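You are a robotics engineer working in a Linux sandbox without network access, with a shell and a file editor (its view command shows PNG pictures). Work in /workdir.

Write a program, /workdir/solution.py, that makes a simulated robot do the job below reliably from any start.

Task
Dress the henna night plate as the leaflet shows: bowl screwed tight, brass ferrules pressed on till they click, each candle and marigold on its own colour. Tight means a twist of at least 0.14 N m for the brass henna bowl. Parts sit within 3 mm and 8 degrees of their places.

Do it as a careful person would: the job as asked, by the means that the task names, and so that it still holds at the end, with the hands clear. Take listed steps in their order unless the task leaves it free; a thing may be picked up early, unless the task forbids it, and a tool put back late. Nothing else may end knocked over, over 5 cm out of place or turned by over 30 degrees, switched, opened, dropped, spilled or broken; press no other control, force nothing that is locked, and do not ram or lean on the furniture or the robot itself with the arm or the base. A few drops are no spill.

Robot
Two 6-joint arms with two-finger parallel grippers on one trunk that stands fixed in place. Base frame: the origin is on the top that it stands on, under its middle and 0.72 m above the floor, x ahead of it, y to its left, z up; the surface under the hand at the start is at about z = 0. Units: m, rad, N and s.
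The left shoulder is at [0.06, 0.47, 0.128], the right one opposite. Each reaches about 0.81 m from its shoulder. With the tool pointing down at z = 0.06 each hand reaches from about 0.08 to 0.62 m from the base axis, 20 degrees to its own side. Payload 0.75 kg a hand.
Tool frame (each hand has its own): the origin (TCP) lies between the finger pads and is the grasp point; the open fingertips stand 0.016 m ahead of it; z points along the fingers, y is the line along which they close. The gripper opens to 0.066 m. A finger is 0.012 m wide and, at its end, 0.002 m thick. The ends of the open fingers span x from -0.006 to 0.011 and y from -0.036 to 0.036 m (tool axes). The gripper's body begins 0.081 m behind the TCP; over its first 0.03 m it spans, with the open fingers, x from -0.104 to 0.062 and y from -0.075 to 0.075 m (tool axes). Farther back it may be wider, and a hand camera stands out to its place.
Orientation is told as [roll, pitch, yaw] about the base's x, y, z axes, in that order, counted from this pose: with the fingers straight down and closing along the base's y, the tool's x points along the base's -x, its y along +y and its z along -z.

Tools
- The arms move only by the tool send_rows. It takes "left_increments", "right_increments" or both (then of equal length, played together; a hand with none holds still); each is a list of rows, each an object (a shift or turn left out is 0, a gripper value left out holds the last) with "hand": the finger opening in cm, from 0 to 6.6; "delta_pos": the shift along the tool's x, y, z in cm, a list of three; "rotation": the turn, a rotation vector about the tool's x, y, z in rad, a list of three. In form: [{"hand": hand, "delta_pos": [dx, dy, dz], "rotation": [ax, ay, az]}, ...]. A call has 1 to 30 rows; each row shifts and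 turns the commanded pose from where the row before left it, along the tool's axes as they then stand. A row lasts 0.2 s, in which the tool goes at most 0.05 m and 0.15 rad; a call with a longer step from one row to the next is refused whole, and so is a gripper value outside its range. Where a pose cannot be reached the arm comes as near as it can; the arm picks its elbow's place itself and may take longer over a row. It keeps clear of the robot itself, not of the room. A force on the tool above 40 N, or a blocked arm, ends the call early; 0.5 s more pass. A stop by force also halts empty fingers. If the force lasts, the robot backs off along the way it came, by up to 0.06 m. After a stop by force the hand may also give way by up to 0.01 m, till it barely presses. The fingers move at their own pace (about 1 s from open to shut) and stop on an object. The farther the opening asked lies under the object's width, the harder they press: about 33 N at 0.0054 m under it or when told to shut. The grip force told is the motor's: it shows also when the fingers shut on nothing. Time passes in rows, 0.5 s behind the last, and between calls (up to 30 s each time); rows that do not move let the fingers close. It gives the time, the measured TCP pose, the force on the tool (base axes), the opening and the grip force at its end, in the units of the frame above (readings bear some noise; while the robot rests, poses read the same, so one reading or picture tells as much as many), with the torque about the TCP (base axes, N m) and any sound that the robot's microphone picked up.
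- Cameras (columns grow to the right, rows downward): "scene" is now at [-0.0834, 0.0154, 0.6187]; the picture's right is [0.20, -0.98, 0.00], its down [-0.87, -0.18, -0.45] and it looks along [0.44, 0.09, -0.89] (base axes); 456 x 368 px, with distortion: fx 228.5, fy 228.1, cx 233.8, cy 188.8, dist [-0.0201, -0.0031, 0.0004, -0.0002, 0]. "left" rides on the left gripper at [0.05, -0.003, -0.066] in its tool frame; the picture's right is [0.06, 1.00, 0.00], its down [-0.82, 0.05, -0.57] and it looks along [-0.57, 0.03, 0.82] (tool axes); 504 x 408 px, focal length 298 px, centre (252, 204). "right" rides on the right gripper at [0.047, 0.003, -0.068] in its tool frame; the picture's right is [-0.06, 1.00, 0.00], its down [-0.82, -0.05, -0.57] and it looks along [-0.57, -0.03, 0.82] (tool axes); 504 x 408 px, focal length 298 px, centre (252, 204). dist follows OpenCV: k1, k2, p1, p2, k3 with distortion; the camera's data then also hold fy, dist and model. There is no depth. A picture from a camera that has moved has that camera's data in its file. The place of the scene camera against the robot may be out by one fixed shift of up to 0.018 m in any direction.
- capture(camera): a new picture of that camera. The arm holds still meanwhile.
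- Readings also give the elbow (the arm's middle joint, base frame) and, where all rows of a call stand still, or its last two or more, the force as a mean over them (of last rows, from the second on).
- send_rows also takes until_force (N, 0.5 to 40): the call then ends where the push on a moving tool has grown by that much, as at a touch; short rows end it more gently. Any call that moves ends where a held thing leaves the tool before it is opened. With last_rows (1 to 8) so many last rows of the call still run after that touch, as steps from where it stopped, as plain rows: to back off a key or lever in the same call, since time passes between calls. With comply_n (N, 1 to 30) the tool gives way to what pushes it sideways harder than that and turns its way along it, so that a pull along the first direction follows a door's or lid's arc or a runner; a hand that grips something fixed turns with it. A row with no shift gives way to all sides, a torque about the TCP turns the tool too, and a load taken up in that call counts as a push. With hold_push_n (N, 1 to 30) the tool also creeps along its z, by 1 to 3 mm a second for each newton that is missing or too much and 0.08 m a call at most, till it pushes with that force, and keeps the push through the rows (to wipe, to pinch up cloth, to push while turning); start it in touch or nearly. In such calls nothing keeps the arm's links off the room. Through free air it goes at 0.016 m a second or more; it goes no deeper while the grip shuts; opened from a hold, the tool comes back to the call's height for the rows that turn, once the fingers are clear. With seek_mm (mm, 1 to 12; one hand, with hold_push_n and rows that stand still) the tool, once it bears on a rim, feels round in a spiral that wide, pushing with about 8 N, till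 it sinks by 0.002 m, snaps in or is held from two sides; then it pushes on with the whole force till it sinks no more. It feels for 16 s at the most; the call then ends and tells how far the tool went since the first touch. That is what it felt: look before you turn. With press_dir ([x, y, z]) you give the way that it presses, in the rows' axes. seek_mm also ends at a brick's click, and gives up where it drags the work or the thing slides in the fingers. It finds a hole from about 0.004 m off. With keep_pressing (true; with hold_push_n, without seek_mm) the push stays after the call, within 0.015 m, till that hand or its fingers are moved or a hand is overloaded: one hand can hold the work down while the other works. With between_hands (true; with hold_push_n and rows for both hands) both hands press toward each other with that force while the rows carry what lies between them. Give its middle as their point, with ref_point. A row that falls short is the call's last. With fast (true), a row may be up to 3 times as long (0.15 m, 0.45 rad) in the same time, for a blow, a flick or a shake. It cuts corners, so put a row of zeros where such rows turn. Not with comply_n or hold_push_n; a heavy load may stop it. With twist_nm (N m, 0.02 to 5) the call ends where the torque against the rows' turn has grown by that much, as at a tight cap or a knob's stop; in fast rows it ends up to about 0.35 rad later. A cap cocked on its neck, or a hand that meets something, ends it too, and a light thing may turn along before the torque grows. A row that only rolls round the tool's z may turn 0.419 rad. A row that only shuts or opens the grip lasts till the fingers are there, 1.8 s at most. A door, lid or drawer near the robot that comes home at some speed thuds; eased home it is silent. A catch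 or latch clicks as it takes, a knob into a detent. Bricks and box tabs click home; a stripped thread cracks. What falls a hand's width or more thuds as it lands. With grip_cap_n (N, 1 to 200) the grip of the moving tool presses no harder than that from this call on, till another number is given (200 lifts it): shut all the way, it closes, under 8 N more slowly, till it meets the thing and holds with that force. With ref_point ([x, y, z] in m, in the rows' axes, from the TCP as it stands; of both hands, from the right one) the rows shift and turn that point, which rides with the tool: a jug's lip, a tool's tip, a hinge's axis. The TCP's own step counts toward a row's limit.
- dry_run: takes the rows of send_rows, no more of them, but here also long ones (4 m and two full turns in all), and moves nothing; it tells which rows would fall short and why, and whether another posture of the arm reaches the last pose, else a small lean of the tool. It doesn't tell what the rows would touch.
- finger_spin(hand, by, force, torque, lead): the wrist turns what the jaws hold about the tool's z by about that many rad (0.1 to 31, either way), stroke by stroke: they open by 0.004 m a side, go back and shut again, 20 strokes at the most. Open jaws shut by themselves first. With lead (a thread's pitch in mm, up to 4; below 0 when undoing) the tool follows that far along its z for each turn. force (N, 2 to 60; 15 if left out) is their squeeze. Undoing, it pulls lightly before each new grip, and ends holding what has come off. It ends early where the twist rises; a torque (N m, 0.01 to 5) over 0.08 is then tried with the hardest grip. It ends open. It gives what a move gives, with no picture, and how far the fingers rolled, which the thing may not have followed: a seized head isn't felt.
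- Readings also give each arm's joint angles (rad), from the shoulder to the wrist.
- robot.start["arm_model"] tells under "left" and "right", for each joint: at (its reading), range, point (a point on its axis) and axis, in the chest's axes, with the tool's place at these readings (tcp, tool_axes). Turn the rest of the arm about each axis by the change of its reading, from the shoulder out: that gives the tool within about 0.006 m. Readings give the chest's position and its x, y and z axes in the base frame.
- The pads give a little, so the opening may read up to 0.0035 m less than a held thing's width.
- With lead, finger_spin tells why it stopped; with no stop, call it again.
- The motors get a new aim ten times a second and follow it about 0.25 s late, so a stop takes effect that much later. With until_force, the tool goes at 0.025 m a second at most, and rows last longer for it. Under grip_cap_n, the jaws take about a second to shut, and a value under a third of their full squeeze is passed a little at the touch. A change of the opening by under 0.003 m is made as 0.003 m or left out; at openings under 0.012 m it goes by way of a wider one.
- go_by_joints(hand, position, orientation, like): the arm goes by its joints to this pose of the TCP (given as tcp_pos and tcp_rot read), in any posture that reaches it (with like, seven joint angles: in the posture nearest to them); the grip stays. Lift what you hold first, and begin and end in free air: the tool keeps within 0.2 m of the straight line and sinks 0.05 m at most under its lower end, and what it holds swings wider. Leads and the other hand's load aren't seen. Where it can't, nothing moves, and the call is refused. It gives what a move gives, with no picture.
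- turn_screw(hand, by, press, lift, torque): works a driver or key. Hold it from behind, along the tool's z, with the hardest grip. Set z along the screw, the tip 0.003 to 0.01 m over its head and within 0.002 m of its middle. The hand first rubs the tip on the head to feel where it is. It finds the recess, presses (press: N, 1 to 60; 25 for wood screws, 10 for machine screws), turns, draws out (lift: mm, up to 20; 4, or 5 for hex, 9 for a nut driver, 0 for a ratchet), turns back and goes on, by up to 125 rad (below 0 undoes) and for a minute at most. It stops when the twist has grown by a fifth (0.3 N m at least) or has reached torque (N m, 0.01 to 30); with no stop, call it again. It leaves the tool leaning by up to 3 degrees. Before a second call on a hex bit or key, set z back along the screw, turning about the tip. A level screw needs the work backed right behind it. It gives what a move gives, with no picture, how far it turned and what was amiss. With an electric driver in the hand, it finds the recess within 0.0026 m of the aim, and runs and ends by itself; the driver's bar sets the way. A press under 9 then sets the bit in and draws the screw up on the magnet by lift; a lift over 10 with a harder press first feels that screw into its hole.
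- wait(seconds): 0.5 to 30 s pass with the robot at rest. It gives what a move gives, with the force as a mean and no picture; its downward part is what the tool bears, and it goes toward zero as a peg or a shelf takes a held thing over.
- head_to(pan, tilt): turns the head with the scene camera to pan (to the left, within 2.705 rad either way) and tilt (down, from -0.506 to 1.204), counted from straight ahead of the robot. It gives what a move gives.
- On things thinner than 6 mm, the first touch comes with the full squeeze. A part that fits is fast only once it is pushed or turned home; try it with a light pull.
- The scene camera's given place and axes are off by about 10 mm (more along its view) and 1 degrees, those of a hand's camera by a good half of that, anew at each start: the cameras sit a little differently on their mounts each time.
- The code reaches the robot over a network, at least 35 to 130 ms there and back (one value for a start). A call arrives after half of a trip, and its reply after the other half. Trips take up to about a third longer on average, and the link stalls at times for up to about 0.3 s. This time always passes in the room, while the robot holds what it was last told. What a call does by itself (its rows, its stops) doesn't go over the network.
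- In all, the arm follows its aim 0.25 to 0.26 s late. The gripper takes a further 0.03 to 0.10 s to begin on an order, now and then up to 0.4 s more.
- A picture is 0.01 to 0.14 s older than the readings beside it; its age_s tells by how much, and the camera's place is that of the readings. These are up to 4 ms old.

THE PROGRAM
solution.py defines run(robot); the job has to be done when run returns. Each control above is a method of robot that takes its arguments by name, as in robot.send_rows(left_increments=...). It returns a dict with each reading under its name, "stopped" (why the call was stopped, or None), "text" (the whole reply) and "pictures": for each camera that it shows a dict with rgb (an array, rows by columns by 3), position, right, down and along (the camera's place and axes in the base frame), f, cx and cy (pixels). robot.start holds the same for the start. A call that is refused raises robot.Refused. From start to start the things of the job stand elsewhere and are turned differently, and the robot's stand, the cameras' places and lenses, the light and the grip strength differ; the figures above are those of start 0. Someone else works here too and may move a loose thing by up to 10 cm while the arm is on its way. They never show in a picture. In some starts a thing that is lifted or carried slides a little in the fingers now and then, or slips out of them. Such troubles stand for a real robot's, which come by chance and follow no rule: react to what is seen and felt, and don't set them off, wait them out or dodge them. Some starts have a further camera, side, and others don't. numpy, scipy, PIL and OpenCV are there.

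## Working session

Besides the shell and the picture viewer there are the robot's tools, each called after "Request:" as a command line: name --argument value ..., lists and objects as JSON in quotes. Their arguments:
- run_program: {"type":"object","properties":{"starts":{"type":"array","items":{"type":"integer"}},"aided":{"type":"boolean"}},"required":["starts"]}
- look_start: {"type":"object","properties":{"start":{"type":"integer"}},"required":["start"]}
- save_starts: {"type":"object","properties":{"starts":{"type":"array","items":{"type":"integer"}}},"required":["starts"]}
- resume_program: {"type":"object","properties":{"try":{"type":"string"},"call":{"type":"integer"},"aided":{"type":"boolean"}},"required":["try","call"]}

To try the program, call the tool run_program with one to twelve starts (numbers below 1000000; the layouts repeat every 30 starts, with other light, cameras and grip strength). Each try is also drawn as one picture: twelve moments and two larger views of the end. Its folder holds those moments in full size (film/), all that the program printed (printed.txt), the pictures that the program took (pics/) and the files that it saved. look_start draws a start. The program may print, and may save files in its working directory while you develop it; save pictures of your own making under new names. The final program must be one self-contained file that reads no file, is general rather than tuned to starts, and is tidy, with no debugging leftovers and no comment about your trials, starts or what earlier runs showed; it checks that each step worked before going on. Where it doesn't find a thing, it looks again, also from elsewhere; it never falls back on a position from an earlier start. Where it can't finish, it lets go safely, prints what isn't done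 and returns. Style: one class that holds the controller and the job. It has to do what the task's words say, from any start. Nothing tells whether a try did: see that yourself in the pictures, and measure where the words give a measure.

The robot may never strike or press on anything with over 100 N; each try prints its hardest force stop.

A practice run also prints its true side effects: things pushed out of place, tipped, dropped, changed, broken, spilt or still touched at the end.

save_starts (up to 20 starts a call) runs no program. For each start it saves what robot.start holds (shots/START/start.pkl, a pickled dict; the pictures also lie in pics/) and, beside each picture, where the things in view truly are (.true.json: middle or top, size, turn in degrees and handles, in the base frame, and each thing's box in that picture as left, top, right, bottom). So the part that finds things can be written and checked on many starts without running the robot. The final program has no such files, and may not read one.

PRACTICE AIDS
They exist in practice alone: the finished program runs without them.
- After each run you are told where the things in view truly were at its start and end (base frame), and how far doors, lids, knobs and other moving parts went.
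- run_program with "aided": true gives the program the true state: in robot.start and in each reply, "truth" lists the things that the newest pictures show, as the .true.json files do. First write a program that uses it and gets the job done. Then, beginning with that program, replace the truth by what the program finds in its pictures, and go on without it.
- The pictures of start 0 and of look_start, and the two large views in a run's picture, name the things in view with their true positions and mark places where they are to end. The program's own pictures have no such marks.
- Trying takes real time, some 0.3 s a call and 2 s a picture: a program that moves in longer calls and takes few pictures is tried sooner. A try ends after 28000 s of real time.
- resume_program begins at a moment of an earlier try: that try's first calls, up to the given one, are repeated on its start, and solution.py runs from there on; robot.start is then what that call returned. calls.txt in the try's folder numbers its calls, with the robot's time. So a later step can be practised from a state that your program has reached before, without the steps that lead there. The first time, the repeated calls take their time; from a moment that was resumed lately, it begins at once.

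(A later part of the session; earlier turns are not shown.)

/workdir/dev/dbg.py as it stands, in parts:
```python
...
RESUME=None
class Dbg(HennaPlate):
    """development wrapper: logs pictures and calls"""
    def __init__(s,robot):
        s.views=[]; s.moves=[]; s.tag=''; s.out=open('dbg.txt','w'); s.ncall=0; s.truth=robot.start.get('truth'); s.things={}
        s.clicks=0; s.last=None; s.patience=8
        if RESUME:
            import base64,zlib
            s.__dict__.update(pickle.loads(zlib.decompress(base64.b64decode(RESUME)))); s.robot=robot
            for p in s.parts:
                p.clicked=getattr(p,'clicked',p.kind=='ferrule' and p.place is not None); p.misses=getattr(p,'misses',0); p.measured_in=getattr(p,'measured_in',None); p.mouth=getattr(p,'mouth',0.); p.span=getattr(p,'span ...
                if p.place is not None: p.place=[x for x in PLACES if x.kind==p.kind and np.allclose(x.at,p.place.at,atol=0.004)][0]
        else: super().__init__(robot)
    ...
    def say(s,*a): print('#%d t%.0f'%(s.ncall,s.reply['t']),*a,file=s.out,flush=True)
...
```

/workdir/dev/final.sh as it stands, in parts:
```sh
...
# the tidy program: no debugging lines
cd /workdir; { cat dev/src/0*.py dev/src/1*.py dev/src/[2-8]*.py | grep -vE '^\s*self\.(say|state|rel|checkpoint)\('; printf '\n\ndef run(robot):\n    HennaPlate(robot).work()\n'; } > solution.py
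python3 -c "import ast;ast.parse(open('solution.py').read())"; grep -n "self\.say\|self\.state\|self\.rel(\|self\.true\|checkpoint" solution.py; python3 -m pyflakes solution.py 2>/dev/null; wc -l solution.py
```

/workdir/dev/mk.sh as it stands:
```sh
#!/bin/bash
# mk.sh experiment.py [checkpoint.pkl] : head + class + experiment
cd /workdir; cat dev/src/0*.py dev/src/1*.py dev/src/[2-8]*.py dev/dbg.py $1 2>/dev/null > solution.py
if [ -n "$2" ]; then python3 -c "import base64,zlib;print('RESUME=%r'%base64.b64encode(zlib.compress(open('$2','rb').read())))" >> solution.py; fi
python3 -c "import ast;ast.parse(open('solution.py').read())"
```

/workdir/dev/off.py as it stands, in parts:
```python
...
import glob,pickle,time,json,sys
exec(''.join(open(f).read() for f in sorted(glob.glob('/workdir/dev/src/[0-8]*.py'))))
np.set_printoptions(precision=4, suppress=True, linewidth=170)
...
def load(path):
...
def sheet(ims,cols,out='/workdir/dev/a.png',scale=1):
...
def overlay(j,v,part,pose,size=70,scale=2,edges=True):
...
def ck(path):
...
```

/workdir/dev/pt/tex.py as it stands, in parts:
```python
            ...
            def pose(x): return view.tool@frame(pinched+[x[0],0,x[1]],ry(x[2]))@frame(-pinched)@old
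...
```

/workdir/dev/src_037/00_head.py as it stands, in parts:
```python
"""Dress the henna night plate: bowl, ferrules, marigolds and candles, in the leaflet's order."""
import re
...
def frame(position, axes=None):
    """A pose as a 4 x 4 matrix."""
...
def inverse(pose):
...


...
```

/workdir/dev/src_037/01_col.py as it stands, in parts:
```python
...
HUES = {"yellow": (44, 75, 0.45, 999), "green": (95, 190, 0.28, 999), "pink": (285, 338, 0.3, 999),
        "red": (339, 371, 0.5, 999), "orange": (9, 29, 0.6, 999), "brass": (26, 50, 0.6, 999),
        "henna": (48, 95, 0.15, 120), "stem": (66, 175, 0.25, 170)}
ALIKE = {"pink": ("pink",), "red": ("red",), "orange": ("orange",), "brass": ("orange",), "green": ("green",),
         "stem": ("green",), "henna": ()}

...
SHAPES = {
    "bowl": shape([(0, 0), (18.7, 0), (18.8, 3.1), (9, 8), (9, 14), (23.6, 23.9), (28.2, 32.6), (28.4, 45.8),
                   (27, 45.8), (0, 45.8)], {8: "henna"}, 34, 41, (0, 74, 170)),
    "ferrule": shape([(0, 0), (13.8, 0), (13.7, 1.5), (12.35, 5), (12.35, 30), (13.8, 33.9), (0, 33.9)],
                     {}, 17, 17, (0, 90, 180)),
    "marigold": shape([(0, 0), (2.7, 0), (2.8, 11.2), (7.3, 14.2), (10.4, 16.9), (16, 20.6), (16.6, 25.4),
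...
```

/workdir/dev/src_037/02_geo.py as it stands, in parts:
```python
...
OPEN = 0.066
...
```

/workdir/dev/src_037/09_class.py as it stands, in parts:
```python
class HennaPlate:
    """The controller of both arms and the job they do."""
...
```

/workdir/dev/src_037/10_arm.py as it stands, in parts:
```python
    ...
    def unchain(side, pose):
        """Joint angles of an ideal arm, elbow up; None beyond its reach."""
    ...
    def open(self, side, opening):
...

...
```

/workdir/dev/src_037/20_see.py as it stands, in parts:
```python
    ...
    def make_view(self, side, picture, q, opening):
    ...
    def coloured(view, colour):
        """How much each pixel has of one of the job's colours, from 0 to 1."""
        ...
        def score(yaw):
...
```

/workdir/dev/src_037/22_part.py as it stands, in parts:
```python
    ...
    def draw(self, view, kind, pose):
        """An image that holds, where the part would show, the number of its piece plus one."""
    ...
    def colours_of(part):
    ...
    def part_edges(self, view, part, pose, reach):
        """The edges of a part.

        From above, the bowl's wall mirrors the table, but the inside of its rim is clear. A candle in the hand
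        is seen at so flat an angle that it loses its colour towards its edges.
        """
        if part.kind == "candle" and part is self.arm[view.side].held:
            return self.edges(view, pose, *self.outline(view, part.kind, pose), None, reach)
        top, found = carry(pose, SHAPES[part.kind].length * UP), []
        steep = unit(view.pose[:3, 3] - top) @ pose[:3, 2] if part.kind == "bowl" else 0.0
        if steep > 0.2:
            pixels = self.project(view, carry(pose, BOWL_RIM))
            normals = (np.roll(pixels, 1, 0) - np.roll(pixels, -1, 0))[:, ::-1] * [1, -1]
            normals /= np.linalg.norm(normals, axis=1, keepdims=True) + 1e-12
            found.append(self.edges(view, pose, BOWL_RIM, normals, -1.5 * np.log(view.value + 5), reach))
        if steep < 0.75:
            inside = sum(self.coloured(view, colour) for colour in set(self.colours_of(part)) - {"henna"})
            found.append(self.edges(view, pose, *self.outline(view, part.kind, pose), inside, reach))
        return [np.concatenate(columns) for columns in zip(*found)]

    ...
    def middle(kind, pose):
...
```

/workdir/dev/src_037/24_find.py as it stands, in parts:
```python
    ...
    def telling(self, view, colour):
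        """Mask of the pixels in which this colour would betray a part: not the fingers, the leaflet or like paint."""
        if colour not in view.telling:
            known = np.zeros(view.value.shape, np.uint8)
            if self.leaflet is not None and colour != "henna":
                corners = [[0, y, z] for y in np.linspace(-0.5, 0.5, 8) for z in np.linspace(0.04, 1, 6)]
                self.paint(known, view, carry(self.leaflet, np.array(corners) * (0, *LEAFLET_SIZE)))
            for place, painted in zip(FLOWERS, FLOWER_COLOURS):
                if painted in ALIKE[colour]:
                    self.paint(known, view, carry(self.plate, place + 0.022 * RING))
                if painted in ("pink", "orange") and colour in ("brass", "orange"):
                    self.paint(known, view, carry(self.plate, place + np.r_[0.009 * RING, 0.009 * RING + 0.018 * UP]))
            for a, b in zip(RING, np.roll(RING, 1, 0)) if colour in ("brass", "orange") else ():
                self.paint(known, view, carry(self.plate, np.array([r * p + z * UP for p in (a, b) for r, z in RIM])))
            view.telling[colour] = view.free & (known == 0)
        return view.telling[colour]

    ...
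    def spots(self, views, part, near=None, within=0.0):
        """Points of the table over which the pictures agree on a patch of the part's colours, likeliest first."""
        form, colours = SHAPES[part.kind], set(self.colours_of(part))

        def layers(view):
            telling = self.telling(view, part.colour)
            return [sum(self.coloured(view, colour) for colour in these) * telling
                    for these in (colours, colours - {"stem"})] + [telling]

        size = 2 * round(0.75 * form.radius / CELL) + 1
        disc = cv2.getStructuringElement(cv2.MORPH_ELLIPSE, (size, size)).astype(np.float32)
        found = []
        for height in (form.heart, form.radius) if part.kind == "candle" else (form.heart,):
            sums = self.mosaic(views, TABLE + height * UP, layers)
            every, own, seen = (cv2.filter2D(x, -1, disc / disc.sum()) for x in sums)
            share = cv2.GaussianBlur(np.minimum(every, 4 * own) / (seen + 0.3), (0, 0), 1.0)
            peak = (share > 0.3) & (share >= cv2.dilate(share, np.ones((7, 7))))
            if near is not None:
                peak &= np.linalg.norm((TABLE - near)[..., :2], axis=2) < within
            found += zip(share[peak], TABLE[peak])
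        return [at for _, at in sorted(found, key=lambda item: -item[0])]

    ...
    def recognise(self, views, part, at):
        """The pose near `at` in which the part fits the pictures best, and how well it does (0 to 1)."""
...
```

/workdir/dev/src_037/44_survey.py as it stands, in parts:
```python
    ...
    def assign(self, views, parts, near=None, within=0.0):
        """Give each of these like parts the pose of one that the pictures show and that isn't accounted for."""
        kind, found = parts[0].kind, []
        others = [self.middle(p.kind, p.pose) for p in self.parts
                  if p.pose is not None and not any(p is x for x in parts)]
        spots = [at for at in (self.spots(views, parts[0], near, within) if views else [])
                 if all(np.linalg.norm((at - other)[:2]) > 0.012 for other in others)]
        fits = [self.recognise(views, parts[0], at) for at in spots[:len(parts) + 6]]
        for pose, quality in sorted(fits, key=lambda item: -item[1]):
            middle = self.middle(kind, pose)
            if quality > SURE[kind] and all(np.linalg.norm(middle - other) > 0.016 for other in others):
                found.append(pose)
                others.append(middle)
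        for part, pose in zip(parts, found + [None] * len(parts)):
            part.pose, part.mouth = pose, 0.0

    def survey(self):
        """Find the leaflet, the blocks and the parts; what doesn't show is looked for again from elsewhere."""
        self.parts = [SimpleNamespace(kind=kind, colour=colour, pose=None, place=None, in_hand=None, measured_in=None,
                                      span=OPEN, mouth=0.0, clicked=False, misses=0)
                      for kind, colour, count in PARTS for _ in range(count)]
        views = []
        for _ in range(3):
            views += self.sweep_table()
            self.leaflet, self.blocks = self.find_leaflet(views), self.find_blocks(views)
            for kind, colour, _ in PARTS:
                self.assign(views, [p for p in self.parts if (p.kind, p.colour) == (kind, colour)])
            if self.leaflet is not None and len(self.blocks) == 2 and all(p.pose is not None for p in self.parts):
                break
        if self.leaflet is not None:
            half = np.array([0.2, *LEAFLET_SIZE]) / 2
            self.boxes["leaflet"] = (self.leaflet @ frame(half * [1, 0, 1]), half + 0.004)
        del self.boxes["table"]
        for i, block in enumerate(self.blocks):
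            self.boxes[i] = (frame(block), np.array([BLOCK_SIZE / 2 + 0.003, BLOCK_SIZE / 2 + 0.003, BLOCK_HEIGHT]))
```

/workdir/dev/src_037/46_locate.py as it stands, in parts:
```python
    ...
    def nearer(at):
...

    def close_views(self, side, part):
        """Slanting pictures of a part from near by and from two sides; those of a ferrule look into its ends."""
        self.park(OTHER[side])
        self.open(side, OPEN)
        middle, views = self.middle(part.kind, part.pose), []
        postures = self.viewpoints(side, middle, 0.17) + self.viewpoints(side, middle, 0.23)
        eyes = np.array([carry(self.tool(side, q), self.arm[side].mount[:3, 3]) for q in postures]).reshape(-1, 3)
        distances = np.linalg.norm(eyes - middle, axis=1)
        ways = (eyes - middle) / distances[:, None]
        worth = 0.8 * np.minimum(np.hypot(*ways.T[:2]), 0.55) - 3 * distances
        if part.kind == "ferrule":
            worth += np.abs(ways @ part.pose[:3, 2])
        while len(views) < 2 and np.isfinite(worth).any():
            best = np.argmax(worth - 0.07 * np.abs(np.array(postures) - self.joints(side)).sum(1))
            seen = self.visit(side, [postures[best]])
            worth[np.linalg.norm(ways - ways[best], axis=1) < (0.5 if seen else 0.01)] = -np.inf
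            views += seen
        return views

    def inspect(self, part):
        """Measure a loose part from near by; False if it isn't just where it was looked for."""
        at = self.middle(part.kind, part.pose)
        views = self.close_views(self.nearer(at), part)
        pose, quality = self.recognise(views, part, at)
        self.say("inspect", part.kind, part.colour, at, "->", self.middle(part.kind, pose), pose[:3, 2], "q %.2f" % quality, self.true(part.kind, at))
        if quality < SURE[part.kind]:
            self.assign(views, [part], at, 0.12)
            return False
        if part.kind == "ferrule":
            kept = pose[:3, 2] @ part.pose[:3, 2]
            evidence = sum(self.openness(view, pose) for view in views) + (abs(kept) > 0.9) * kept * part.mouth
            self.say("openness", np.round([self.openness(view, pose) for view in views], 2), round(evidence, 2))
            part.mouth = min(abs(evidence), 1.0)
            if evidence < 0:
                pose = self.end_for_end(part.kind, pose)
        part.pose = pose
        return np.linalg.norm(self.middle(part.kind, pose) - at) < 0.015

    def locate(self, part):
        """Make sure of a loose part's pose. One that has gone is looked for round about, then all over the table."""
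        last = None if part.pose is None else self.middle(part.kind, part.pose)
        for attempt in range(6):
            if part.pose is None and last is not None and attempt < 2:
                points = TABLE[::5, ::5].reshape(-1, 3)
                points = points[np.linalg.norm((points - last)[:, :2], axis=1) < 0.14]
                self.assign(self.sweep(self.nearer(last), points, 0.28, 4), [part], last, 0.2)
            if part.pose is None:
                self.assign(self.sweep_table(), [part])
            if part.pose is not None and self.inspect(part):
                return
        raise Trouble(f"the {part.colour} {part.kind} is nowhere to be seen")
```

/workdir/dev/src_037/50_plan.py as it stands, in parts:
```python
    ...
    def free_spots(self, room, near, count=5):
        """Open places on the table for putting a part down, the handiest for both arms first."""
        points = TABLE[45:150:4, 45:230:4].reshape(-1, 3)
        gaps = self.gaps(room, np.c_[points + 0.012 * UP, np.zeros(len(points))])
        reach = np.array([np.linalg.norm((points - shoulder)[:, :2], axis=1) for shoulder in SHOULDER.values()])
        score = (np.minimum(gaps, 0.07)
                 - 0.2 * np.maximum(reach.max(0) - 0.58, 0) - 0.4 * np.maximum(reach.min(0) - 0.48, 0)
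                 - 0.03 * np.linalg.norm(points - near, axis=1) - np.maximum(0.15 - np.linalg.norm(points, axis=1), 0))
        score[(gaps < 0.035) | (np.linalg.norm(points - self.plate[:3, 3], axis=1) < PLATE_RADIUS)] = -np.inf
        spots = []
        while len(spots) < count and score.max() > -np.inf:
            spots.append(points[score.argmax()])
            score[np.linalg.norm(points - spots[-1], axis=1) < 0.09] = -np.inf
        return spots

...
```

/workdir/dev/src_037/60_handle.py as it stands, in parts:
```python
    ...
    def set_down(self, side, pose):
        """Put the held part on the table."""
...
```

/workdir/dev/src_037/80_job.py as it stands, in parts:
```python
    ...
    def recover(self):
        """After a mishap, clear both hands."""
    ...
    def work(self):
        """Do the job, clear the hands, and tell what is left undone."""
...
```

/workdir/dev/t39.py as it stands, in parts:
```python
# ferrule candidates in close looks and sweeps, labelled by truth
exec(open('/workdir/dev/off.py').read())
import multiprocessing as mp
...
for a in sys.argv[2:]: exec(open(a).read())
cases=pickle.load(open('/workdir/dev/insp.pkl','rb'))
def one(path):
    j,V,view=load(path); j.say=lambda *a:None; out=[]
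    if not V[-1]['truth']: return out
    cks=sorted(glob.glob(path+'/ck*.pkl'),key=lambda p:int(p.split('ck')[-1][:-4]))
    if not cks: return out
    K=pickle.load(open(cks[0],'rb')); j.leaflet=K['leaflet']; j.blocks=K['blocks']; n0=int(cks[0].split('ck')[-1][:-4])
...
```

```bash
cd /workdir && cat > dev/t41.py <<'E'
exec(open('/workdir/dev/off.py').read())
R=pickle.load(open(sys.argv[1],'rb')); X=sorted([r for r in R if eval(sys.argv[2])],key=lambda r:-r['q'])
X=X[::max(1,len(X)//40)][:48]; ims=[]; part=SimpleNamespace(kind='ferrule',colour='brass'); L={}
for r in X:
    if r['path'] not in L: L[r['path']]=load(r['path'])
    j,V,view=L[r['path']]; D=[d for d in V if d['n'] in r['ns']]; j.plate=D[-1]['plate']
    v=max((view(d) for d in D),key=lambda v:((j.draw(v,'ferrule',r['pose'])>0)&v.free).sum()*((r['pose'][:3,3]-v.pose[:3,3])@v.pose[:3,2]>0.05))
    im=overlay(j,v,part,r['pose'],48,2,False); cv2.putText(im,'%s %.2f %.0f'%(r['tag'],r['q'],1000*r['off']),(2,12),0,0.45,(0,0,255)); ims.append(im)
sheet(ims,8)
E
python3 dev/t41.py dev/R39a.pkl "r['off']>0.03 and r['q']>0.15"
```

```text
(no output)
```

View /workdir/dev/a.png

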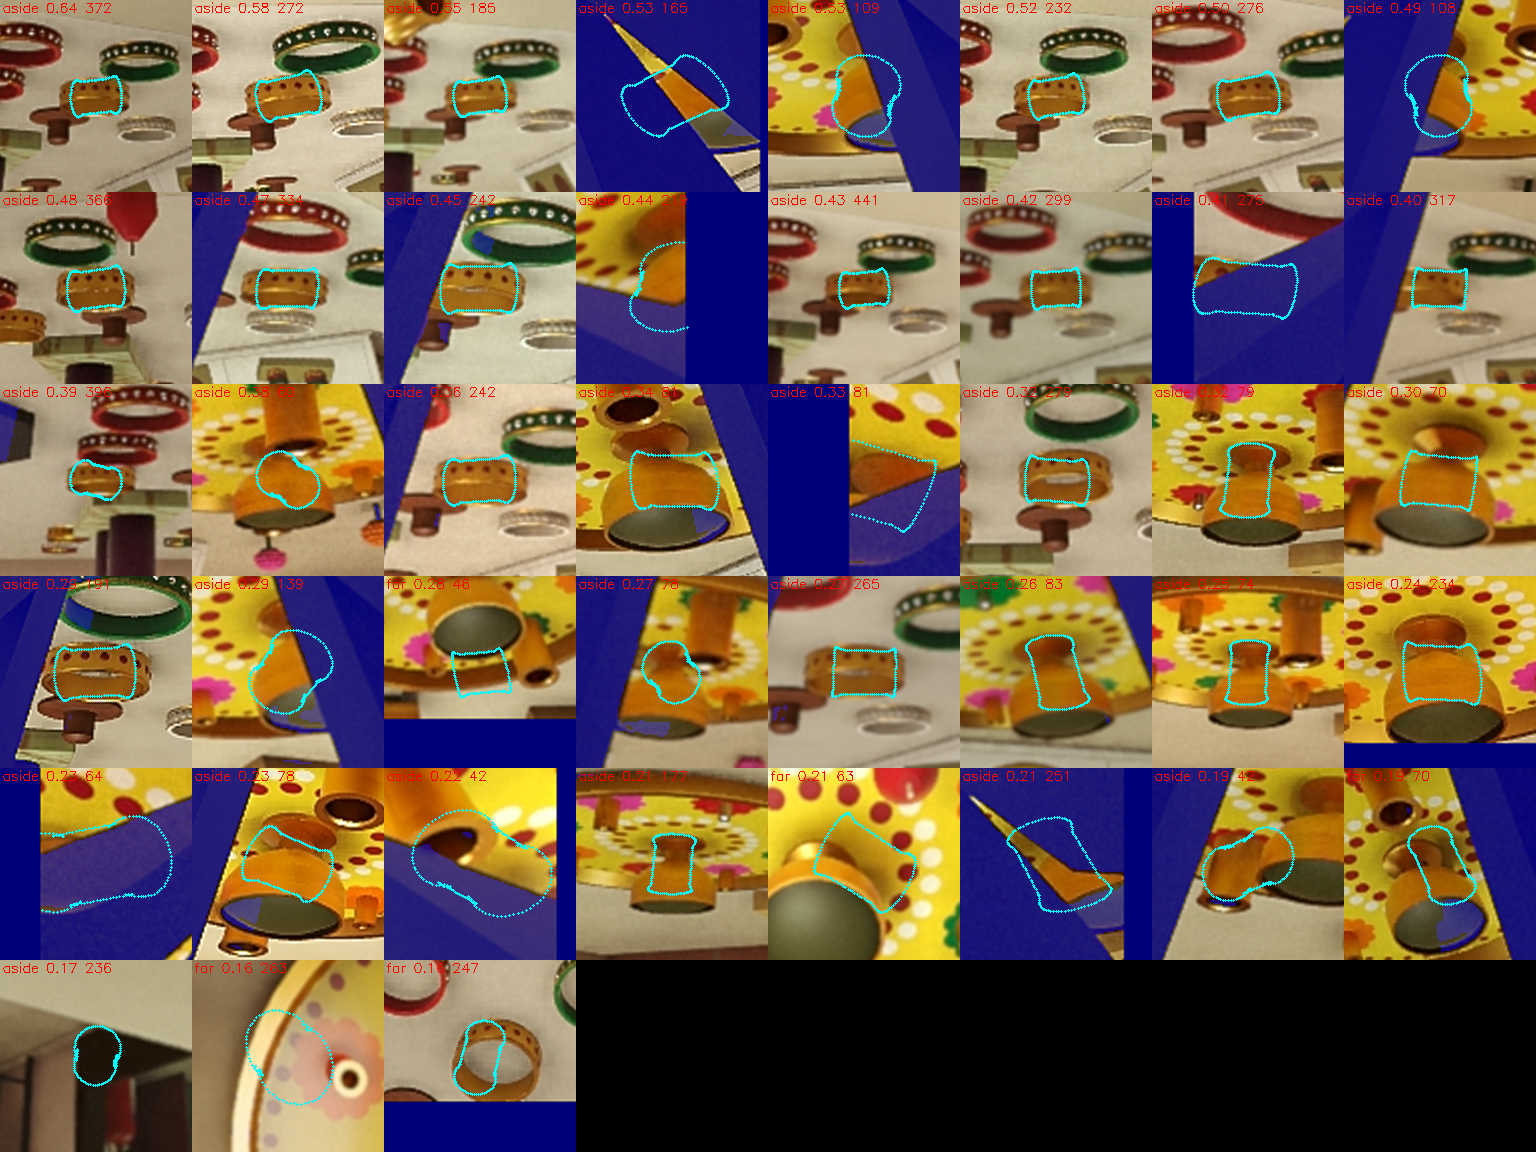

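```bash
cd /workdir && cat > dev/vA.py <<'E'
def _match(self, view, part, pose):
    image = self.draw(view, part.kind, pose)
    x, y, width, height = cv2.boundingRect(image)
    box = np.s_[y:y + height, x:x + width]
    pieces=image[box]; shown=(pieces>0)&self.telling(view,'brass')[box]; ends=(pieces==1)|(pieces==6)
    c=self.coloured(view,'brass')[box]
    c=np.where(ends,END(self,view,box,c),c)
    return shown.sum(), c[shown].sum()
HennaPlate.match=_match
HUES['bore']=(8,50,0.6,999)
END=lambda s,v,box,c:s.coloured(v,'bore')[box]
E
cat > dev/vB.py <<'E'
END=lambda s,v,box,c:np.maximum(s.coloured(v,'bore')[box],0.5)
E
cat > dev/vC.py <<'E'
HUES['bore']=(8,65,0.35,999)
E
for v in A B C; do timeout 190 python3 dev/t39.py dev/R39$v.pkl dev/vA.py dev/v$v.py; done; python3 dev/t40.py dev/R39[ABC].pkl
```

```text
1074
1080
1074
== dev/R39A.pkl
close standing 106 pass 103 [0.08 0.1  0.1  0.21 0.23 0.23 0.29 0.3  0.31 0.32 0.33 0.33]
close onplate 2 pass 2 [0.24 0.26]
close lying 146 pass 143 [0.13 0.16 0.17 0.23 0.31 0.38 0.42 0.46 0.47 0.48 0.48 0.48]
close wrongpose 4 pass 0 [0.19 0.16 0.09 0.03]
far standing 3 pass 3 [0.39 0.45 0.46]
far onplate 12 pass 11 [0.19 0.27 0.36 0.45 0.49 0.52 0.55 0.56 0.59 0.63 0.72 0.76]
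far lying 99 pass 99 [0.34 0.41 0.41 0.41 0.41 0.41 0.42 0.42 0.43 0.43 0.43 0.44]
far wrongpose 4 pass 3 [0.56 0.5  0.4  0.2 ]
far false 122 pass 23 [0.7  0.63 0.38 0.34 0.33 0.28 0.27 0.27 0.26 0.25 0.23 0.23]
aside standing 1 pass 1 [0.71]
aside onplate 86 pass 86 [0.22 0.24 0.3  0.3  0.38 0.38 0.42 0.43 0.44 0.46 0.48 0.48]
aside lying 159 pass 153 [0.06 0.09 0.12 0.14 0.16 0.17 0.2  0.21 0.22 0.22 0.22 0.23]
aside wrongpose 57 pass 49 [0.67 0.63 0.61 0.59 0.57 0.56 0.56 0.53 0.52 0.51 0.5  0.5 ]
aside false 273 pass 219 [0.64 0.63 0.63 0.62 0.6  0.58 0.58 0.58 0.58 0.56 0.55 0.55]
== dev/R39B.pkl
close standing 106 pass 103 [0.09 0.11 0.12 0.22 0.3  0.32 0.36 0.37 0.38 0.39 0.39 0.39]
close onplate 2 pass 2 [0.24 0.26]
close lying 148 pass 145 [0.15 0.15 0.18 0.22 0.36 0.39 0.46 0.48 0.48 0.48 0.5  0.51]
close wrongpose 2 pass 0 [0.11 0.04]
close false 7 pass 0 [0.02 0.01 0.01 0.01 0.01 0.01 0.01]
far standing 3 pass 3 [0.46 0.51 0.52]
far onplate 11 pass 11 [0.25 0.45 0.49 0.5  0.53 0.56 0.57 0.59 0.63 0.73 0.76]
far lying 99 pass 99 [0.22 0.34 0.43 0.43 0.43 0.43 0.44 0.44 0.44 0.45 0.45 0.45]
far wrongpose 5 pass 5 [0.56 0.51 0.4  0.33 0.21]
far false 122 pass 23 [0.7  0.63 0.39 0.37 0.32 0.29 0.28 0.27 0.26 0.26 0.26 0.24]
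aside standing 1 pass 1 [0.72]
aside onplate 81 pass 81 [0.22 0.31 0.39 0.4  0.43 0.46 0.48 0.48 0.49 0.49 0.5  0.5 ]
aside lying 145 pass 136 [0.1  0.13 0.13 0.15 0.15 0.16 0.16 0.17 0.19 0.2  0.21 0.22]
aside wrongpose 76 pass 59 [0.7  0.69 0.69 0.63 0.62 0.6  0.58 0.57 0.56 0.53 0.53 0.51]
aside false 272 pass 221 [0.65 0.64 0.63 0.63 0.6  0.6  0.59 0.59 0.58 0.57 0.57 0.57]
== dev/R39C.pkl
close standing 106 pass 103 [0.09 0.1  0.11 0.22 0.25 0.29 0.33 0.33 0.35 0.36 0.37 0.38]
close onplate 2 pass 2 [0.24 0.26]
close lying 146 pass 143 [0.14 0.17 0.18 0.24 0.35 0.4  0.43 0.48 0.49 0.5  0.5  0.51]
close wrongpose 4 pass 1 [0.2  0.17 0.06 0.03]
far standing 3 pass 3 [0.46 0.5  0.51]
far onplate 11 pass 11 [0.26 0.4  0.48 0.51 0.54 0.59 0.59 0.59 0.63 0.73 0.77]
far lying 99 pass 99 [0.35 0.44 0.44 0.44 0.45 0.45 0.45 0.45 0.46 0.46 0.46 0.47]
far wrongpose 5 pass 5 [0.56 0.51 0.4  0.37 0.22]
far false 122 pass 23 [0.71 0.63 0.47 0.39 0.32 0.31 0.3  0.27 0.27 0.25 0.24 0.24]
aside standing 1 pass 1 [0.73]
aside onplate 79 pass 79 [0.22 0.31 0.31 0.4  0.43 0.46 0.48 0.48 0.5  0.5  0.5  0.51]
aside lying 156 pass 149 [0.09 0.12 0.13 0.14 0.15 0.16 0.17 0.22 0.22 0.23 0.23 0.23]
aside wrongpose 65 pass 56 [0.7  0.7  0.68 0.65 0.64 0.63 0.62 0.6  0.57 0.56 0.54 0.52]
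aside false 275 pass 225 [0.68 0.65 0.65 0.63 0.6  0.59 0.59 0.59 0.58 0.58 0.57 0.57]
```

```bash
cd /workdir && python3 - <<'E'
import re
def sub(f,a,b):
    p='dev/src/'+f; s=open(p).read(); assert s.count(a)==1,(f,a,s.count(a)); open(p,'w').write(s.replace(a,b))
sub('01_col.py','''        "henna": (48, 95, 0.15, 120), "stem": (66, 175, 0.25, 170)}''','''        "bore": (8, 50, 0.6, 999), "henna": (48, 95, 0.15, 120), "stem": (66, 175, 0.25, 170)}''')
sub('01_col.py','''         "stem": ("green",), "henna": ()}''','''         "bore": ("orange",), "stem": ("green",), "henna": ()}''')
sub('01_col.py','''                     {}, 17, 17, (0, 90, 180)),''','''                     {0: "bore", 5: "bore"}, 17, 17, (0, 90, 180)),''')
sub('22_part.py','''set(self.colours_of(part)) - {"henna"})''','''set(self.colours_of(part)) - {"henna", "bore"})''')
sub('24_find.py','''if painted in ("pink", "orange") and colour in ("brass", "orange"):''','''if painted in ("pink", "orange") and "orange" in ALIKE[colour]:''')
sub('24_find.py','''if colour in ("brass", "orange") else ():''','''if "orange" in ALIKE[colour] else ():''')
sub('24_find.py','''form, colours = SHAPES[part.kind], set(self.colours_of(part))''','''form, colours = SHAPES[part.kind], set(self.colours_of(part)) - {"bore"}''')
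# other viewpoints on retries
sub('46_locate.py','''    def close_views(self, side, part):
        """Slanting pictures of a part from near by and from two sides; those of a ferrule look into its ends."""''','''    def close_views(self, side, part, variety):
        """Slanting pictures of a part from near by and from two sides; those of a ferrule look into its ends.

        The more `variety`, the more the viewpoints are left to chance.
        """''')
sub('46_locate.py','''        if part.kind == "ferrule":
            worth += np.abs(ways @ part.pose[:3, 2])
''','''        worth += variety * self.random.uniform(size=len(worth))
        if part.kind == "ferrule":
            worth += np.abs(ways @ part.pose[:3, 2])
''')
sub('46_locate.py','''    def inspect(self, part):''','''    def inspect(self, part, variety):''')
sub('46_locate.py','''self.close_views(self.nearer(at), part)''','''self.close_views(self.nearer(at), part, variety)''')
sub('46_locate.py','''self.inspect(part):''','''self.inspect(part, 0.3 * max(attempt - 1, 0)):''')
sub('46_locate.py','''            self.assign(views, [part], at, 0.12)
''','''            self.traces.append(at)
            self.assign(views, [part], at, 0.12)
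''')
sub('44_survey.py','''        for part, pose in zip(parts, found + [None] * len(parts)):
''','''        if len(found) < len(parts):
            self.traces += spots[:len(parts) + 1]
        for part, pose in zip(parts, found + [None] * len(parts)):
''')
sub('50_plan.py','''        """Open places on the table for putting a part down, the handiest for both arms first."""''','''        """Open places on the table for putting a part down, the handiest for both arms first.

        While a part is missing, the places where one was expected or seemed to show aren't open.
        """''')
sub('50_plan.py','''        spots = []
        while len(spots) < count''','''        for at in self.traces if any(part.pose is None for part in self.parts) else ():
            score[np.linalg.norm(points - at * [1, 1, 0], axis=1) < 0.06] = -np.inf
        spots = []
        while len(spots) < count''')
E
cat dev/src/09_class.py; grep -n "close_views\|self.inspect\|def solve\|def unchain\|def tool(" dev/src/*.py; grep -n "def solve" -A12 dev/src/10_arm.py;  grep -n "def unchain" -A6 dev/src/10_arm.py
```

```text
class HennaPlate:
    """The controller of both arms and the job they do."""

    def __init__(self, robot):
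        self.robot = robot
        self.reply = robot.start
        self.arm = {}
        for side in SIDES:
            picture = robot.start["pictures"][side]
            axes = Rotation.from_matrix(np.array([picture["right"], picture["down"], picture["along"]]).T)
            mount = inverse(self.chain(side, self.joints(side))[0]) @ frame(picture["position"], axes.as_matrix())
            self.arm[side] = SimpleNamespace(command=self.joints(side), lead=np.zeros((2, 6)), offset=np.zeros(6),
                                             base=np.eye(4), mount=mount, told_mount=mount, white=None, held=None)
        self.plate = self.leaflet = self.last = None
        self.parts, self.blocks = [], []
        self.boxes = dict(UNSURVEYED)
        self.random = np.random.default_rng(0)
dev/src/10_arm.py:19:    def unchain(side, pose):
dev/src/10_arm.py:34:    def tool(self, side, q=None):
dev/src/10_arm.py:39:    def solve(self, side, pose, spare=False):
dev/src/46_locate.py:8:    def close_views(self, side, part, variety):
dev/src/46_locate.py:34:        views = self.close_views(self.nearer(at), part, variety)
dev/src/46_locate.py:61:            if part.pose is not None and self.inspect(part, 0.3 * max(attempt - 1, 0)):
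39:    def solve(self, side, pose, spare=False):
40-        """Readings that truly put the tool at the pose; None outside the working range (widened if `spare`)."""
41-        arm = self.arm[side]
42-        q = self.unchain(side, inverse(arm.base) @ pose)
43-        if q is None:
44-            return None
45-        q -= arm.offset
46-        return q if np.all(q > JOINT_LOW - spare * SPARE) and np.all(q < JOINT_HIGH + spare * SPARE) else None
47-
48-    def weight_torques(self, side, q):
49-        """What the arm's own weight asks of each joint (N m)."""
50-        tool, elbow, wrist, axes = self.chain(side, q)
51-        centres = np.array([0.3 * SHOULDER[side] + 0.7 * elbow, 0.4 * elbow + 0.6 * wrist,
19:    def unchain(side, pose):
20-        """Joint angles of an ideal arm, elbow up; None beyond its reach."""
21-        sign, upper = HANDED[side], np.linalg.norm(UPPER_ARM)
22-        wrist = pose[:3, 3] - HAND * pose[:3, 2] - SHOULDER[side]
23-        span = np.linalg.norm(wrist)
24-        if not 0.05 < span < upper + FOREARM:
25-            return None
```

```bash
cd /workdir && python3 - <<'E'
def sub(f,a,b):
    p='dev/src/'+f; s=open(p).read(); assert s.count(a)==1,(f,a,s.count(a)); open(p,'w').write(s.replace(a,b))
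sub('46_locate.py','''            self.traces.append(at)
''','''            part.traces.append(at)
''')
sub('46_locate.py','''0.3 * max(attempt - 1, 0)):
''','''0.3 * max(attempt - 1, 0)):
                part.traces = []
''')
sub('44_survey.py','''        if len(found) < len(parts):
            self.traces += spots[:len(parts) + 1]
''','')
sub('44_survey.py','''            part.pose, part.mouth = pose, 0.0
''','''            part.pose, part.mouth = pose, 0.0
            part.traces += spots[:len(parts) + 1] if pose is None else []
''')
sub('44_survey.py','''span=OPEN, mouth=0.0, clicked=False, misses=0)''','''span=OPEN, mouth=0.0, clicked=False, misses=0, traces=[])''')
sub('50_plan.py','''        While a part is missing, the places where one was expected or seemed to show aren't open.''','''        Places where a missing part was expected, or where its colour showed, aren't open.''')
sub('50_plan.py','''        for at in self.traces if any(part.pose is None for part in self.parts) else ():
''','''        for at in (at for part in self.parts for at in part.traces):
''')
s=open('dev/dbg.py').read(); s=s.replace("p.misses=getattr(p,'misses',0);","p.misses=getattr(p,'misses',0); p.traces=getattr(p,'traces',[]);"); open('dev/dbg.py','w').write(s)
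E
diff -r dev/src_037 dev/src
cat > dev/t42.py <<'E'
# the failed try's own pictures, through the old and the new code
import sys
src=sys.argv[1]
exec(open('/workdir/dev/off.py').read().replace('/dev/src/','/dev/%s/'%src))
from PIL import Image
j=ck('039_start63/ck214'); j.say=lambda *a:None
j0=HennaPlate(SimpleNamespace(start=pickle.load(open('/workdir/shots/3/start.pkl','rb'))))
def pv(n,side='left'):
    b=f'/workdir/runs/037_start63/pics/{n}_{side}'; d=json.load(open(b+'.json'))
    cam=frame(d['position'],Rotation.from_matrix(np.array([d['right'],d['down'],d['along']]).T).as_matrix())
    q=j.unchain(side,cam@inverse(j.arm[side].told_mount))
    return j.make_view(side,dict(d,rgb=np.array(Image.open(b+'.png').convert('RGB'))),q,0.066)
part=[p for p in j.parts if p.kind=='ferrule' and p.pose[0,3]>0.46][0]
at=np.array([0.1,0.14,0.017])
for ns in ((274,277),(371,374),(431,434)):
    vs=[pv(n) for n in ns]; pose,q=j.recognise(vs,part,at); print(ns,j.middle('ferrule',pose),pose[2,2].round(2),round(q,2))
for ns,near,w in (((281,284,287,290),at,0.2),((315,318,321,324,327,331,334,337),None,0),((377,380,383,386,390,393,396,399),None,0)):
    part.traces=[]; part.pose=None; vs=[pv(n) for n in ns]; j.assign(vs,[part],near,w); print(ns,None if part.pose is None else (j.middle('ferrule',part.pose),part.pose[2,2].round(2)),[ (a[:2],round(j.recognise(vs,part,a)[1],2)) for a in j.spots(vs,part,near,w)[:5]])
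E
python3 dev/t42.py src_037; python3 dev/t42.py src
```

```text
diff -r dev/src_037/01_col.py dev/src/01_col.py
6c6
<         "henna": (48, 95, 0.15, 120), "stem": (66, 175, 0.25, 170)}
---
>         "bore": (8, 50, 0.6, 999), "henna": (48, 95, 0.15, 120), "stem": (66, 175, 0.25, 170)}
8c8
<          "stem": ("green",), "henna": ()}
---
>          "bore": ("orange",), "stem": ("green",), "henna": ()}
24c24
<                      {}, 17, 17, (0, 90, 180)),
---
>                      {0: "bore", 5: "bore"}, 17, 17, (0, 90, 180)),
diff -r dev/src_037/22_part.py dev/src/22_part.py
116c116
<             inside = sum(self.coloured(view, colour) for colour in set(self.colours_of(part)) - {"henna"})
---
>             inside = sum(self.coloured(view, colour) for colour in set(self.colours_of(part)) - {"henna", "bore"})
diff -r dev/src_037/24_find.py dev/src/24_find.py
14c14
<                 if painted in ("pink", "orange") and colour in ("brass", "orange"):
---
>                 if painted in ("pink", "orange") and "orange" in ALIKE[colour]:
16c16
<             for a, b in zip(RING, np.roll(RING, 1, 0)) if colour in ("brass", "orange") else ():
---
>             for a, b in zip(RING, np.roll(RING, 1, 0)) if "orange" in ALIKE[colour] else ():
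71c71
<         form, colours = SHAPES[part.kind], set(self.colours_of(part))
---
>         form, colours = SHAPES[part.kind], set(self.colours_of(part)) - {"bore"}
diff -r dev/src_037/44_survey.py dev/src/44_survey.py
66a67
>             part.traces += spots[:len(parts) + 1] if pose is None else []
71c72
<                                       span=OPEN, mouth=0.0, clicked=False, misses=0)
---
>                                       span=OPEN, mouth=0.0, clicked=False, misses=0, traces=[])
diff -r dev/src_037/46_locate.py dev/src/46_locate.py
8,9c8,12
<     def close_views(self, side, part):
<         """Slanting pictures of a part from near by and from two sides; those of a ferrule look into its ends."""
---
>     def close_views(self, side, part, variety):
>         """Slanting pictures of a part from near by and from two sides; those of a ferrule look into its ends.
> 
>         The more `variety`, the more the viewpoints are left to chance.
>         """
17a21
>         worth += variety * self.random.uniform(size=len(worth))
27c31
<     def inspect(self, part):
---
>     def inspect(self, part, variety):
30c34
<         views = self.close_views(self.nearer(at), part)
---
>         views = self.close_views(self.nearer(at), part, variety)
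33a38
>             part.traces.append(at)
56c61,62
<             if part.pose is not None and self.inspect(part):
---
>             if part.pose is not None and self.inspect(part, 0.3 * max(attempt - 1, 0)):
>                 part.traces = []
diff -r dev/src_037/50_plan.py dev/src/50_plan.py
87c87,90
<         """Open places on the table for putting a part down, the handiest for both arms first."""
---
>         """Open places on the table for putting a part down, the handiest for both arms first.
> 
>         Places where a missing part was expected, or where its colour showed, aren't open.
>         """
94a98,99
>         for at in (at for part in self.parts for at in part.traces):
>             score[np.linalg.norm(points - at * [1, 1, 0], axis=1) < 0.06] = -np.inf
(274, 277) [0.0988 0.1406 0.0171] 1.0 0.19
(371, 374) [0.099  0.1404 0.0169] 1.0 0.17
(431, 434) [0.0989 0.1403 0.0171] 1.0 0.18
(281, 284, 287, 290) (array([0.2493, 0.0417, 0.0176]), np.float64(-0.0)) [(array([0.252, 0.044]), np.float64(0.24)), (array([0.096, 0.144]), np.float64(0.14)), (array([ 0.152, -0.032]), np.float64(0.18))]
(315, 318, 321, 324, 327, 331, 334, 337) (array([0.0991, 0.1404, 0.017 ]), np.float64(1.0)) [(array([0.264, 0.04 ]), np.float64(0.23)), (array([0.1  , 0.144]), np.float64(0.47))]
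(377, 380, 383, 386, 390, 393, 396, 399) (array([0.0987, 0.1399, 0.0168]), np.float64(1.0)) [(array([ 0.44 , -0.096]), np.float64(0.5)), (array([0.244, 0.044]), np.float64(0.16)), (array([0.1 , 0.14]), np.float64(0.33)), (array([0.244, 0.36 ]), np.float64(0.12)), (array([ 0.452, -0.172]), np.float64(0.08))]
(274, 277) [0.0988 0.1406 0.0171] 1.0 0.29
(371, 374) [0.099  0.1404 0.0169] 1.0 0.27
(431, 434) [0.0989 0.1403 0.0171] 1.0 0.28
(281, 284, 287, 290) (array([0.2493, 0.0417, 0.0176]), np.float64(-0.0)) [(array([0.252, 0.044]), np.float64(0.24)), (array([0.096, 0.144]), np.float64(0.17)), (array([ 0.152, -0.032]), np.float64(0.19))]
(315, 318, 321, 324, 327, 331, 334, 337) (array([0.0991, 0.1404, 0.017 ]), np.float64(1.0)) [(array([0.264, 0.04 ]), np.float64(0.23)), (array([0.1  , 0.144]), np.float64(0.53))]
(377, 380, 383, 386, 390, 393, 396, 399) (array([0.0987, 0.1399, 0.0168]), np.float64(1.0)) [(array([ 0.44 , -0.096]), np.float64(0.52)), (array([0.244, 0.044]), np.float64(0.16)), (array([0.1 , 0.14]), np.float64(0.34)), (array([0.244, 0.36 ]), np.float64(0.23)), (array([ 0.452, -0.172]), np.float64(0.08))]
```

```bash
cd /workdir && cat > dev/t43.py <<'E'
# close looks at orange marigolds, red candles and bowls, read as ferrules
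import sys
src=sys.argv[1]
exec(open('/workdir/dev/off.py').read().replace('/dev/src/','/dev/%s/'%src))
for a in sys.argv[2:]: exec(open(a).read())
import multiprocessing as mp
cv2.setNumThreads(1)
cases=pickle.load(open('/workdir/dev/insp.pkl','rb'))
def one(path):
    j,V,view=load(path); j.say=lambda *a:None; out=[]
    K=pickle.load(open(sorted(glob.glob(path+'/ck*.pkl'))[0],'rb')); j.leaflet=K['leaflet']; j.blocks=K['blocks']
    part=SimpleNamespace(kind='ferrule',colour='brass')
    for c in cases:
        if c['path']==path and (c['colour'] in('orange','red') or c['kind']=='bowl') and c['q']>0.3:
            D=[d for d in V if d['n']<=c['n']][-2:]; j.plate=D[-1]['plate']
            pose,q=j.recognise([view(d) for d in D],part,c['mid']); out.append((c['kind'],q))
    return out
with mp.Pool(2) as p: R=sum(p.map(one,sorted(glob.glob('/workdir/runs/03[0-6]_*/log.pkl') and [x[:-8] for x in glob.glob('/workdir/runs/03[0-6]_*/log.pkl')]),1),[])
for k in('marigold','candle','bowl'):
    q=np.sort([r[1] for r in R if r[0]==k])[::-1]; print(src,k,len(q),(q>0.2).sum(),q[:14].round(2))
E
python3 dev/t43.py src_037; python3 dev/t43.py src
```

```text
src_037 marigold 96 0 [0.11 0.08 0.07 0.06 0.05 0.05 0.05 0.05 0.05 0.04 0.04 0.04 0.04 0.04]
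src_037 candle 97 0 [0.1  0.1  0.06 0.06 0.06 0.06 0.01 0.01 0.01 0.01 0.01 0.01 0.01 0.01]
src_037 bowl 49 0 [0.17 0.12 0.08 0.08 0.06 0.06 0.06 0.06 0.06 0.06 0.06 0.05 0.05 0.05]
src marigold 96 0 [0.17 0.14 0.13 0.13 0.13 0.13 0.13 0.13 0.12 0.12 0.12 0.12 0.12 0.12]
src candle 97 0 [0.19 0.19 0.15 0.13 0.12 0.12 0.01 0.01 0.01 0.01 0.01 0.01 0.01 0.01]
src bowl 49 0 [0.15 0.12 0.09 0.09 0.07 0.07 0.06 0.06 0.06 0.06 0.06 0.06 0.06 0.05]
```

```bash
cd /workdir && for h in 12 15; do sed -i "s/\"bore\": ([0-9]*, 50/\"bore\": ($h, 50/" dev/src/01_col.py; echo "== $h"; python3 dev/t42.py src | head -3; python3 dev/t43.py src; python3 dev/t39.py dev/R39_$h.pkl; python3 dev/t40.py dev/R39_$h.pkl | grep -v aside; done
```

```text
== 12
(274, 277) [0.0988 0.1406 0.0171] 1.0 0.28
(371, 374) [0.099  0.1404 0.0169] 1.0 0.27
(431, 434) [0.0989 0.1403 0.0171] 1.0 0.27
src marigold 96 0 [0.17 0.14 0.13 0.13 0.13 0.13 0.13 0.13 0.12 0.12 0.12 0.12 0.12 0.12]
src candle 97 0 [0.15 0.15 0.12 0.1  0.09 0.09 0.01 0.01 0.01 0.01 0.01 0.01 0.01 0.01]
src bowl 49 0 [0.15 0.12 0.09 0.09 0.07 0.07 0.06 0.06 0.06 0.06 0.06 0.06 0.06 0.05]
1074
== dev/R39_12.pkl
close standing 106 pass 103 [0.08 0.09 0.1  0.21 0.23 0.23 0.29 0.29 0.3  0.31 0.32 0.32]
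close onplate 2 pass 2 [0.24 0.26]
close lying 146 pass 143 [0.13 0.16 0.17 0.22 0.3  0.38 0.42 0.45 0.46 0.47 0.47 0.47]
close wrongpose 4 pass 0 [0.19 0.16 0.09 0.03]
far standing 3 pass 3 [0.39 0.45 0.46]
far onplate 12 pass 11 [0.19 0.27 0.36 0.44 0.49 0.51 0.54 0.56 0.59 0.63 0.72 0.76]
far lying 99 pass 99 [0.34 0.41 0.41 0.41 0.41 0.41 0.42 0.42 0.43 0.43 0.43 0.43]
far wrongpose 4 pass 3 [0.56 0.5  0.4  0.2 ]
far false 122 pass 23 [0.7  0.63 0.38 0.34 0.33 0.28 0.27 0.27 0.26 0.25 0.23 0.23]
== 15
(274, 277) [0.0988 0.1406 0.0171] 1.0 0.27
(371, 374) [0.099  0.1404 0.0169] 1.0 0.26
(431, 434) [0.0989 0.1403 0.0171] 1.0 0.26
src marigold 96 0 [0.17 0.14 0.13 0.13 0.13 0.13 0.13 0.13 0.12 0.12 0.12 0.12 0.12 0.11]
src candle 97 0 [0.13 0.13 0.1  0.08 0.08 0.08 0.01 0.01 0.01 0.01 0.01 0.01 0.01 0.01]
src bowl 49 0 [0.15 0.12 0.09 0.09 0.07 0.07 0.06 0.06 0.06 0.06 0.06 0.06 0.06 0.05]
1074
== dev/R39_15.pkl
close standing 106 pass 103 [0.08 0.09 0.1  0.2  0.23 0.23 0.27 0.29 0.29 0.29 0.31 0.31]
close onplate 2 pass 2 [0.24 0.25]
close lying 146 pass 143 [0.11 0.14 0.17 0.22 0.3  0.38 0.41 0.44 0.46 0.46 0.47 0.47]
close wrongpose 4 pass 0 [0.19 0.16 0.09 0.04]
far standing 3 pass 3 [0.38 0.45 0.46]
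far onplate 12 pass 11 [0.19 0.27 0.36 0.44 0.49 0.5  0.54 0.55 0.59 0.63 0.71 0.75]
far lying 99 pass 99 [0.33 0.4  0.4  0.41 0.41 0.41 0.42 0.42 0.43 0.43 0.43 0.43]
far wrongpose 4 pass 3 [0.55 0.49 0.4  0.19]
far false 122 pass 23 [0.7  0.63 0.38 0.34 0.33 0.28 0.27 0.27 0.26 0.25 0.23 0.23]
```

```bash
cd /workdir && sed -i "s/\"bore\": ([0-9]*, 50/\"bore\": (12, 50/" dev/src/01_col.py && python3 - <<'E'
import pickle,numpy as np,glob,re
np.set_printoptions(precision=2,linewidth=200,suppress=True)
C=pickle.load(open('dev/insp.pkl','rb'))
for k,cols in (('bowl',['brass']),('marigold',['pink','orange']),('candle',['red','green'])):
    for col in cols:
        X=[c for c in C if c['kind']==k and c['colour']==col and '/03' in c['path'] and np.linalg.norm(c['mid']-c['at'])<0.012]
        print('inspect',k,col,len(X),np.sort([c['q'] for c in X])[:14])
for word in ('standing','held'):
  for k in ('bowl','ferrule','marigold','candle'):
    q=[float(m) for f in glob.glob('runs/03[2-6]_*/dbg.txt') for m in re.findall(r' %s %s [^\n]* q (\d\.\d+)'%(word,k),open(f).read())]
    print(word,k,len(q),np.sort(q)[:25],np.percentile(q,[5,50]))
E
cat > dev/e64.py <<'E'
def rec(s,views,part,at):
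    pose,q=HennaPlate.recognise(s,views,part,at)
    b=getattr(s,'blind',None)
    return pose,(0.0 if b is not None and np.linalg.norm((pose[:3,3]-b)[:2])<0.04 else q)
def sd(s,side,pose):
    HennaPlate.set_down(s,side,pose)
    if pose[2,2]>0.99:
        s.nset=getattr(s,'nset',0)+1; s.blind=pose[:3,3].copy() if s.nset==1 else None; s.say('SETDOWN',pose[:3,3],[np.round(p.traces,2).tolist() for p in s.parts if p.traces])
Dbg.recognise=rec; Dbg.set_down=sd
@guarded
def run(j):
    if RESUME: j.recover()
    j.work(); j.say('END')
E
dev/mk.sh dev/e64.py runs/039_start63/ck214.pkl; sed -n 212,216p runs/039_start63/calls.txt
```

```text
inspect bowl brass 51 [0.   0.31 0.38 0.39 0.41 0.45 0.45 0.45 0.46 0.46 0.46 0.49 0.52 0.53]
inspect marigold pink 112 [0.   0.   0.01 0.01 0.02 0.03 0.09 0.17 0.24 0.28 0.29 0.29 0.3  0.32]
inspect marigold orange 101 [0.   0.02 0.02 0.05 0.2  0.54 0.56 0.58 0.58 0.58 0.59 0.6  0.61 0.61]
inspect candle red 96 [0.5  0.5  0.52 0.52 0.54 0.57 0.6  0.61 0.61 0.63 0.64 0.64 0.64 0.64]
inspect candle green 105 [0.5  0.5  0.5  0.5  0.51 0.52 0.52 0.52 0.53 0.53 0.53 0.53 0.53 0.53]
standing bowl 220 [0.07 0.39 0.46 0.46 0.47 0.49 0.5  0.53 0.57 0.57 0.62 0.62 0.63 0.69 0.7  0.71 0.71 0.71 0.71 0.71 0.72 0.72 0.73 0.73 0.73] [0.62 0.85]
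standing ferrule 491 [0.04 0.06 0.08 0.09 0.27 0.3  0.3  0.3  0.33 0.33 0.33 0.34 0.34 0.34 0.35 0.35 0.35 0.35 0.35 0.36 0.36 0.36 0.37 0.37 0.37] [0.38 0.72]
standing marigold 436 [0.05 0.08 0.36 0.4  0.4  0.4  0.41 0.41 0.41 0.42 0.43 0.43 0.43 0.44 0.44 0.44 0.44 0.45 0.45 0.45 0.46 0.46 0.46 0.46 0.46] [0.46 0.63]
standing candle 500 [0.   0.   0.06 0.08 0.1  0.16 0.18 0.19 0.19 0.21 0.23 0.23 0.24 0.25 0.29 0.3  0.31 0.32 0.32 0.33 0.33 0.34 0.35 0.35 0.36] [0.36 0.69]
held bowl 150 [0.74 0.75 0.76 0.76 0.77 0.77 0.78 0.78 0.78 0.78 0.79 0.79 0.79 0.79 0.79 0.79 0.79 0.79 0.8  0.8  0.8  0.8  0.8  0.8  0.8 ] [0.78 0.83]
held ferrule 999 [0.09 0.1  0.11 0.16 0.19 0.21 0.24 0.24 0.25 0.25 0.25 0.26 0.27 0.28 0.28 0.29 0.29 0.29 0.3  0.3  0.31 0.31 0.32 0.32 0.32] [0.37 0.67]
held marigold 360 [0.27 0.28 0.34 0.37 0.39 0.39 0.39 0.39 0.39 0.4  0.4  0.4  0.41 0.41 0.41 0.41 0.41 0.43 0.43 0.43 0.43 0.43 0.43 0.43 0.43] [0.43 0.63]
held candle 754 [0.51 0.57 0.58 0.59 0.59 0.6  0.6  0.6  0.61 0.61 0.62 0.62 0.62 0.62 0.62 0.62 0.63 0.63 0.63 0.63 0.63 0.64 0.64 0.64 0.65] [0.69 0.85]
212 334.0 s wait
213 335.0 s send_rows
214 336.8 s send_rows
215 337.6 s go_by_joints
216 341.2 s send_rows
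```

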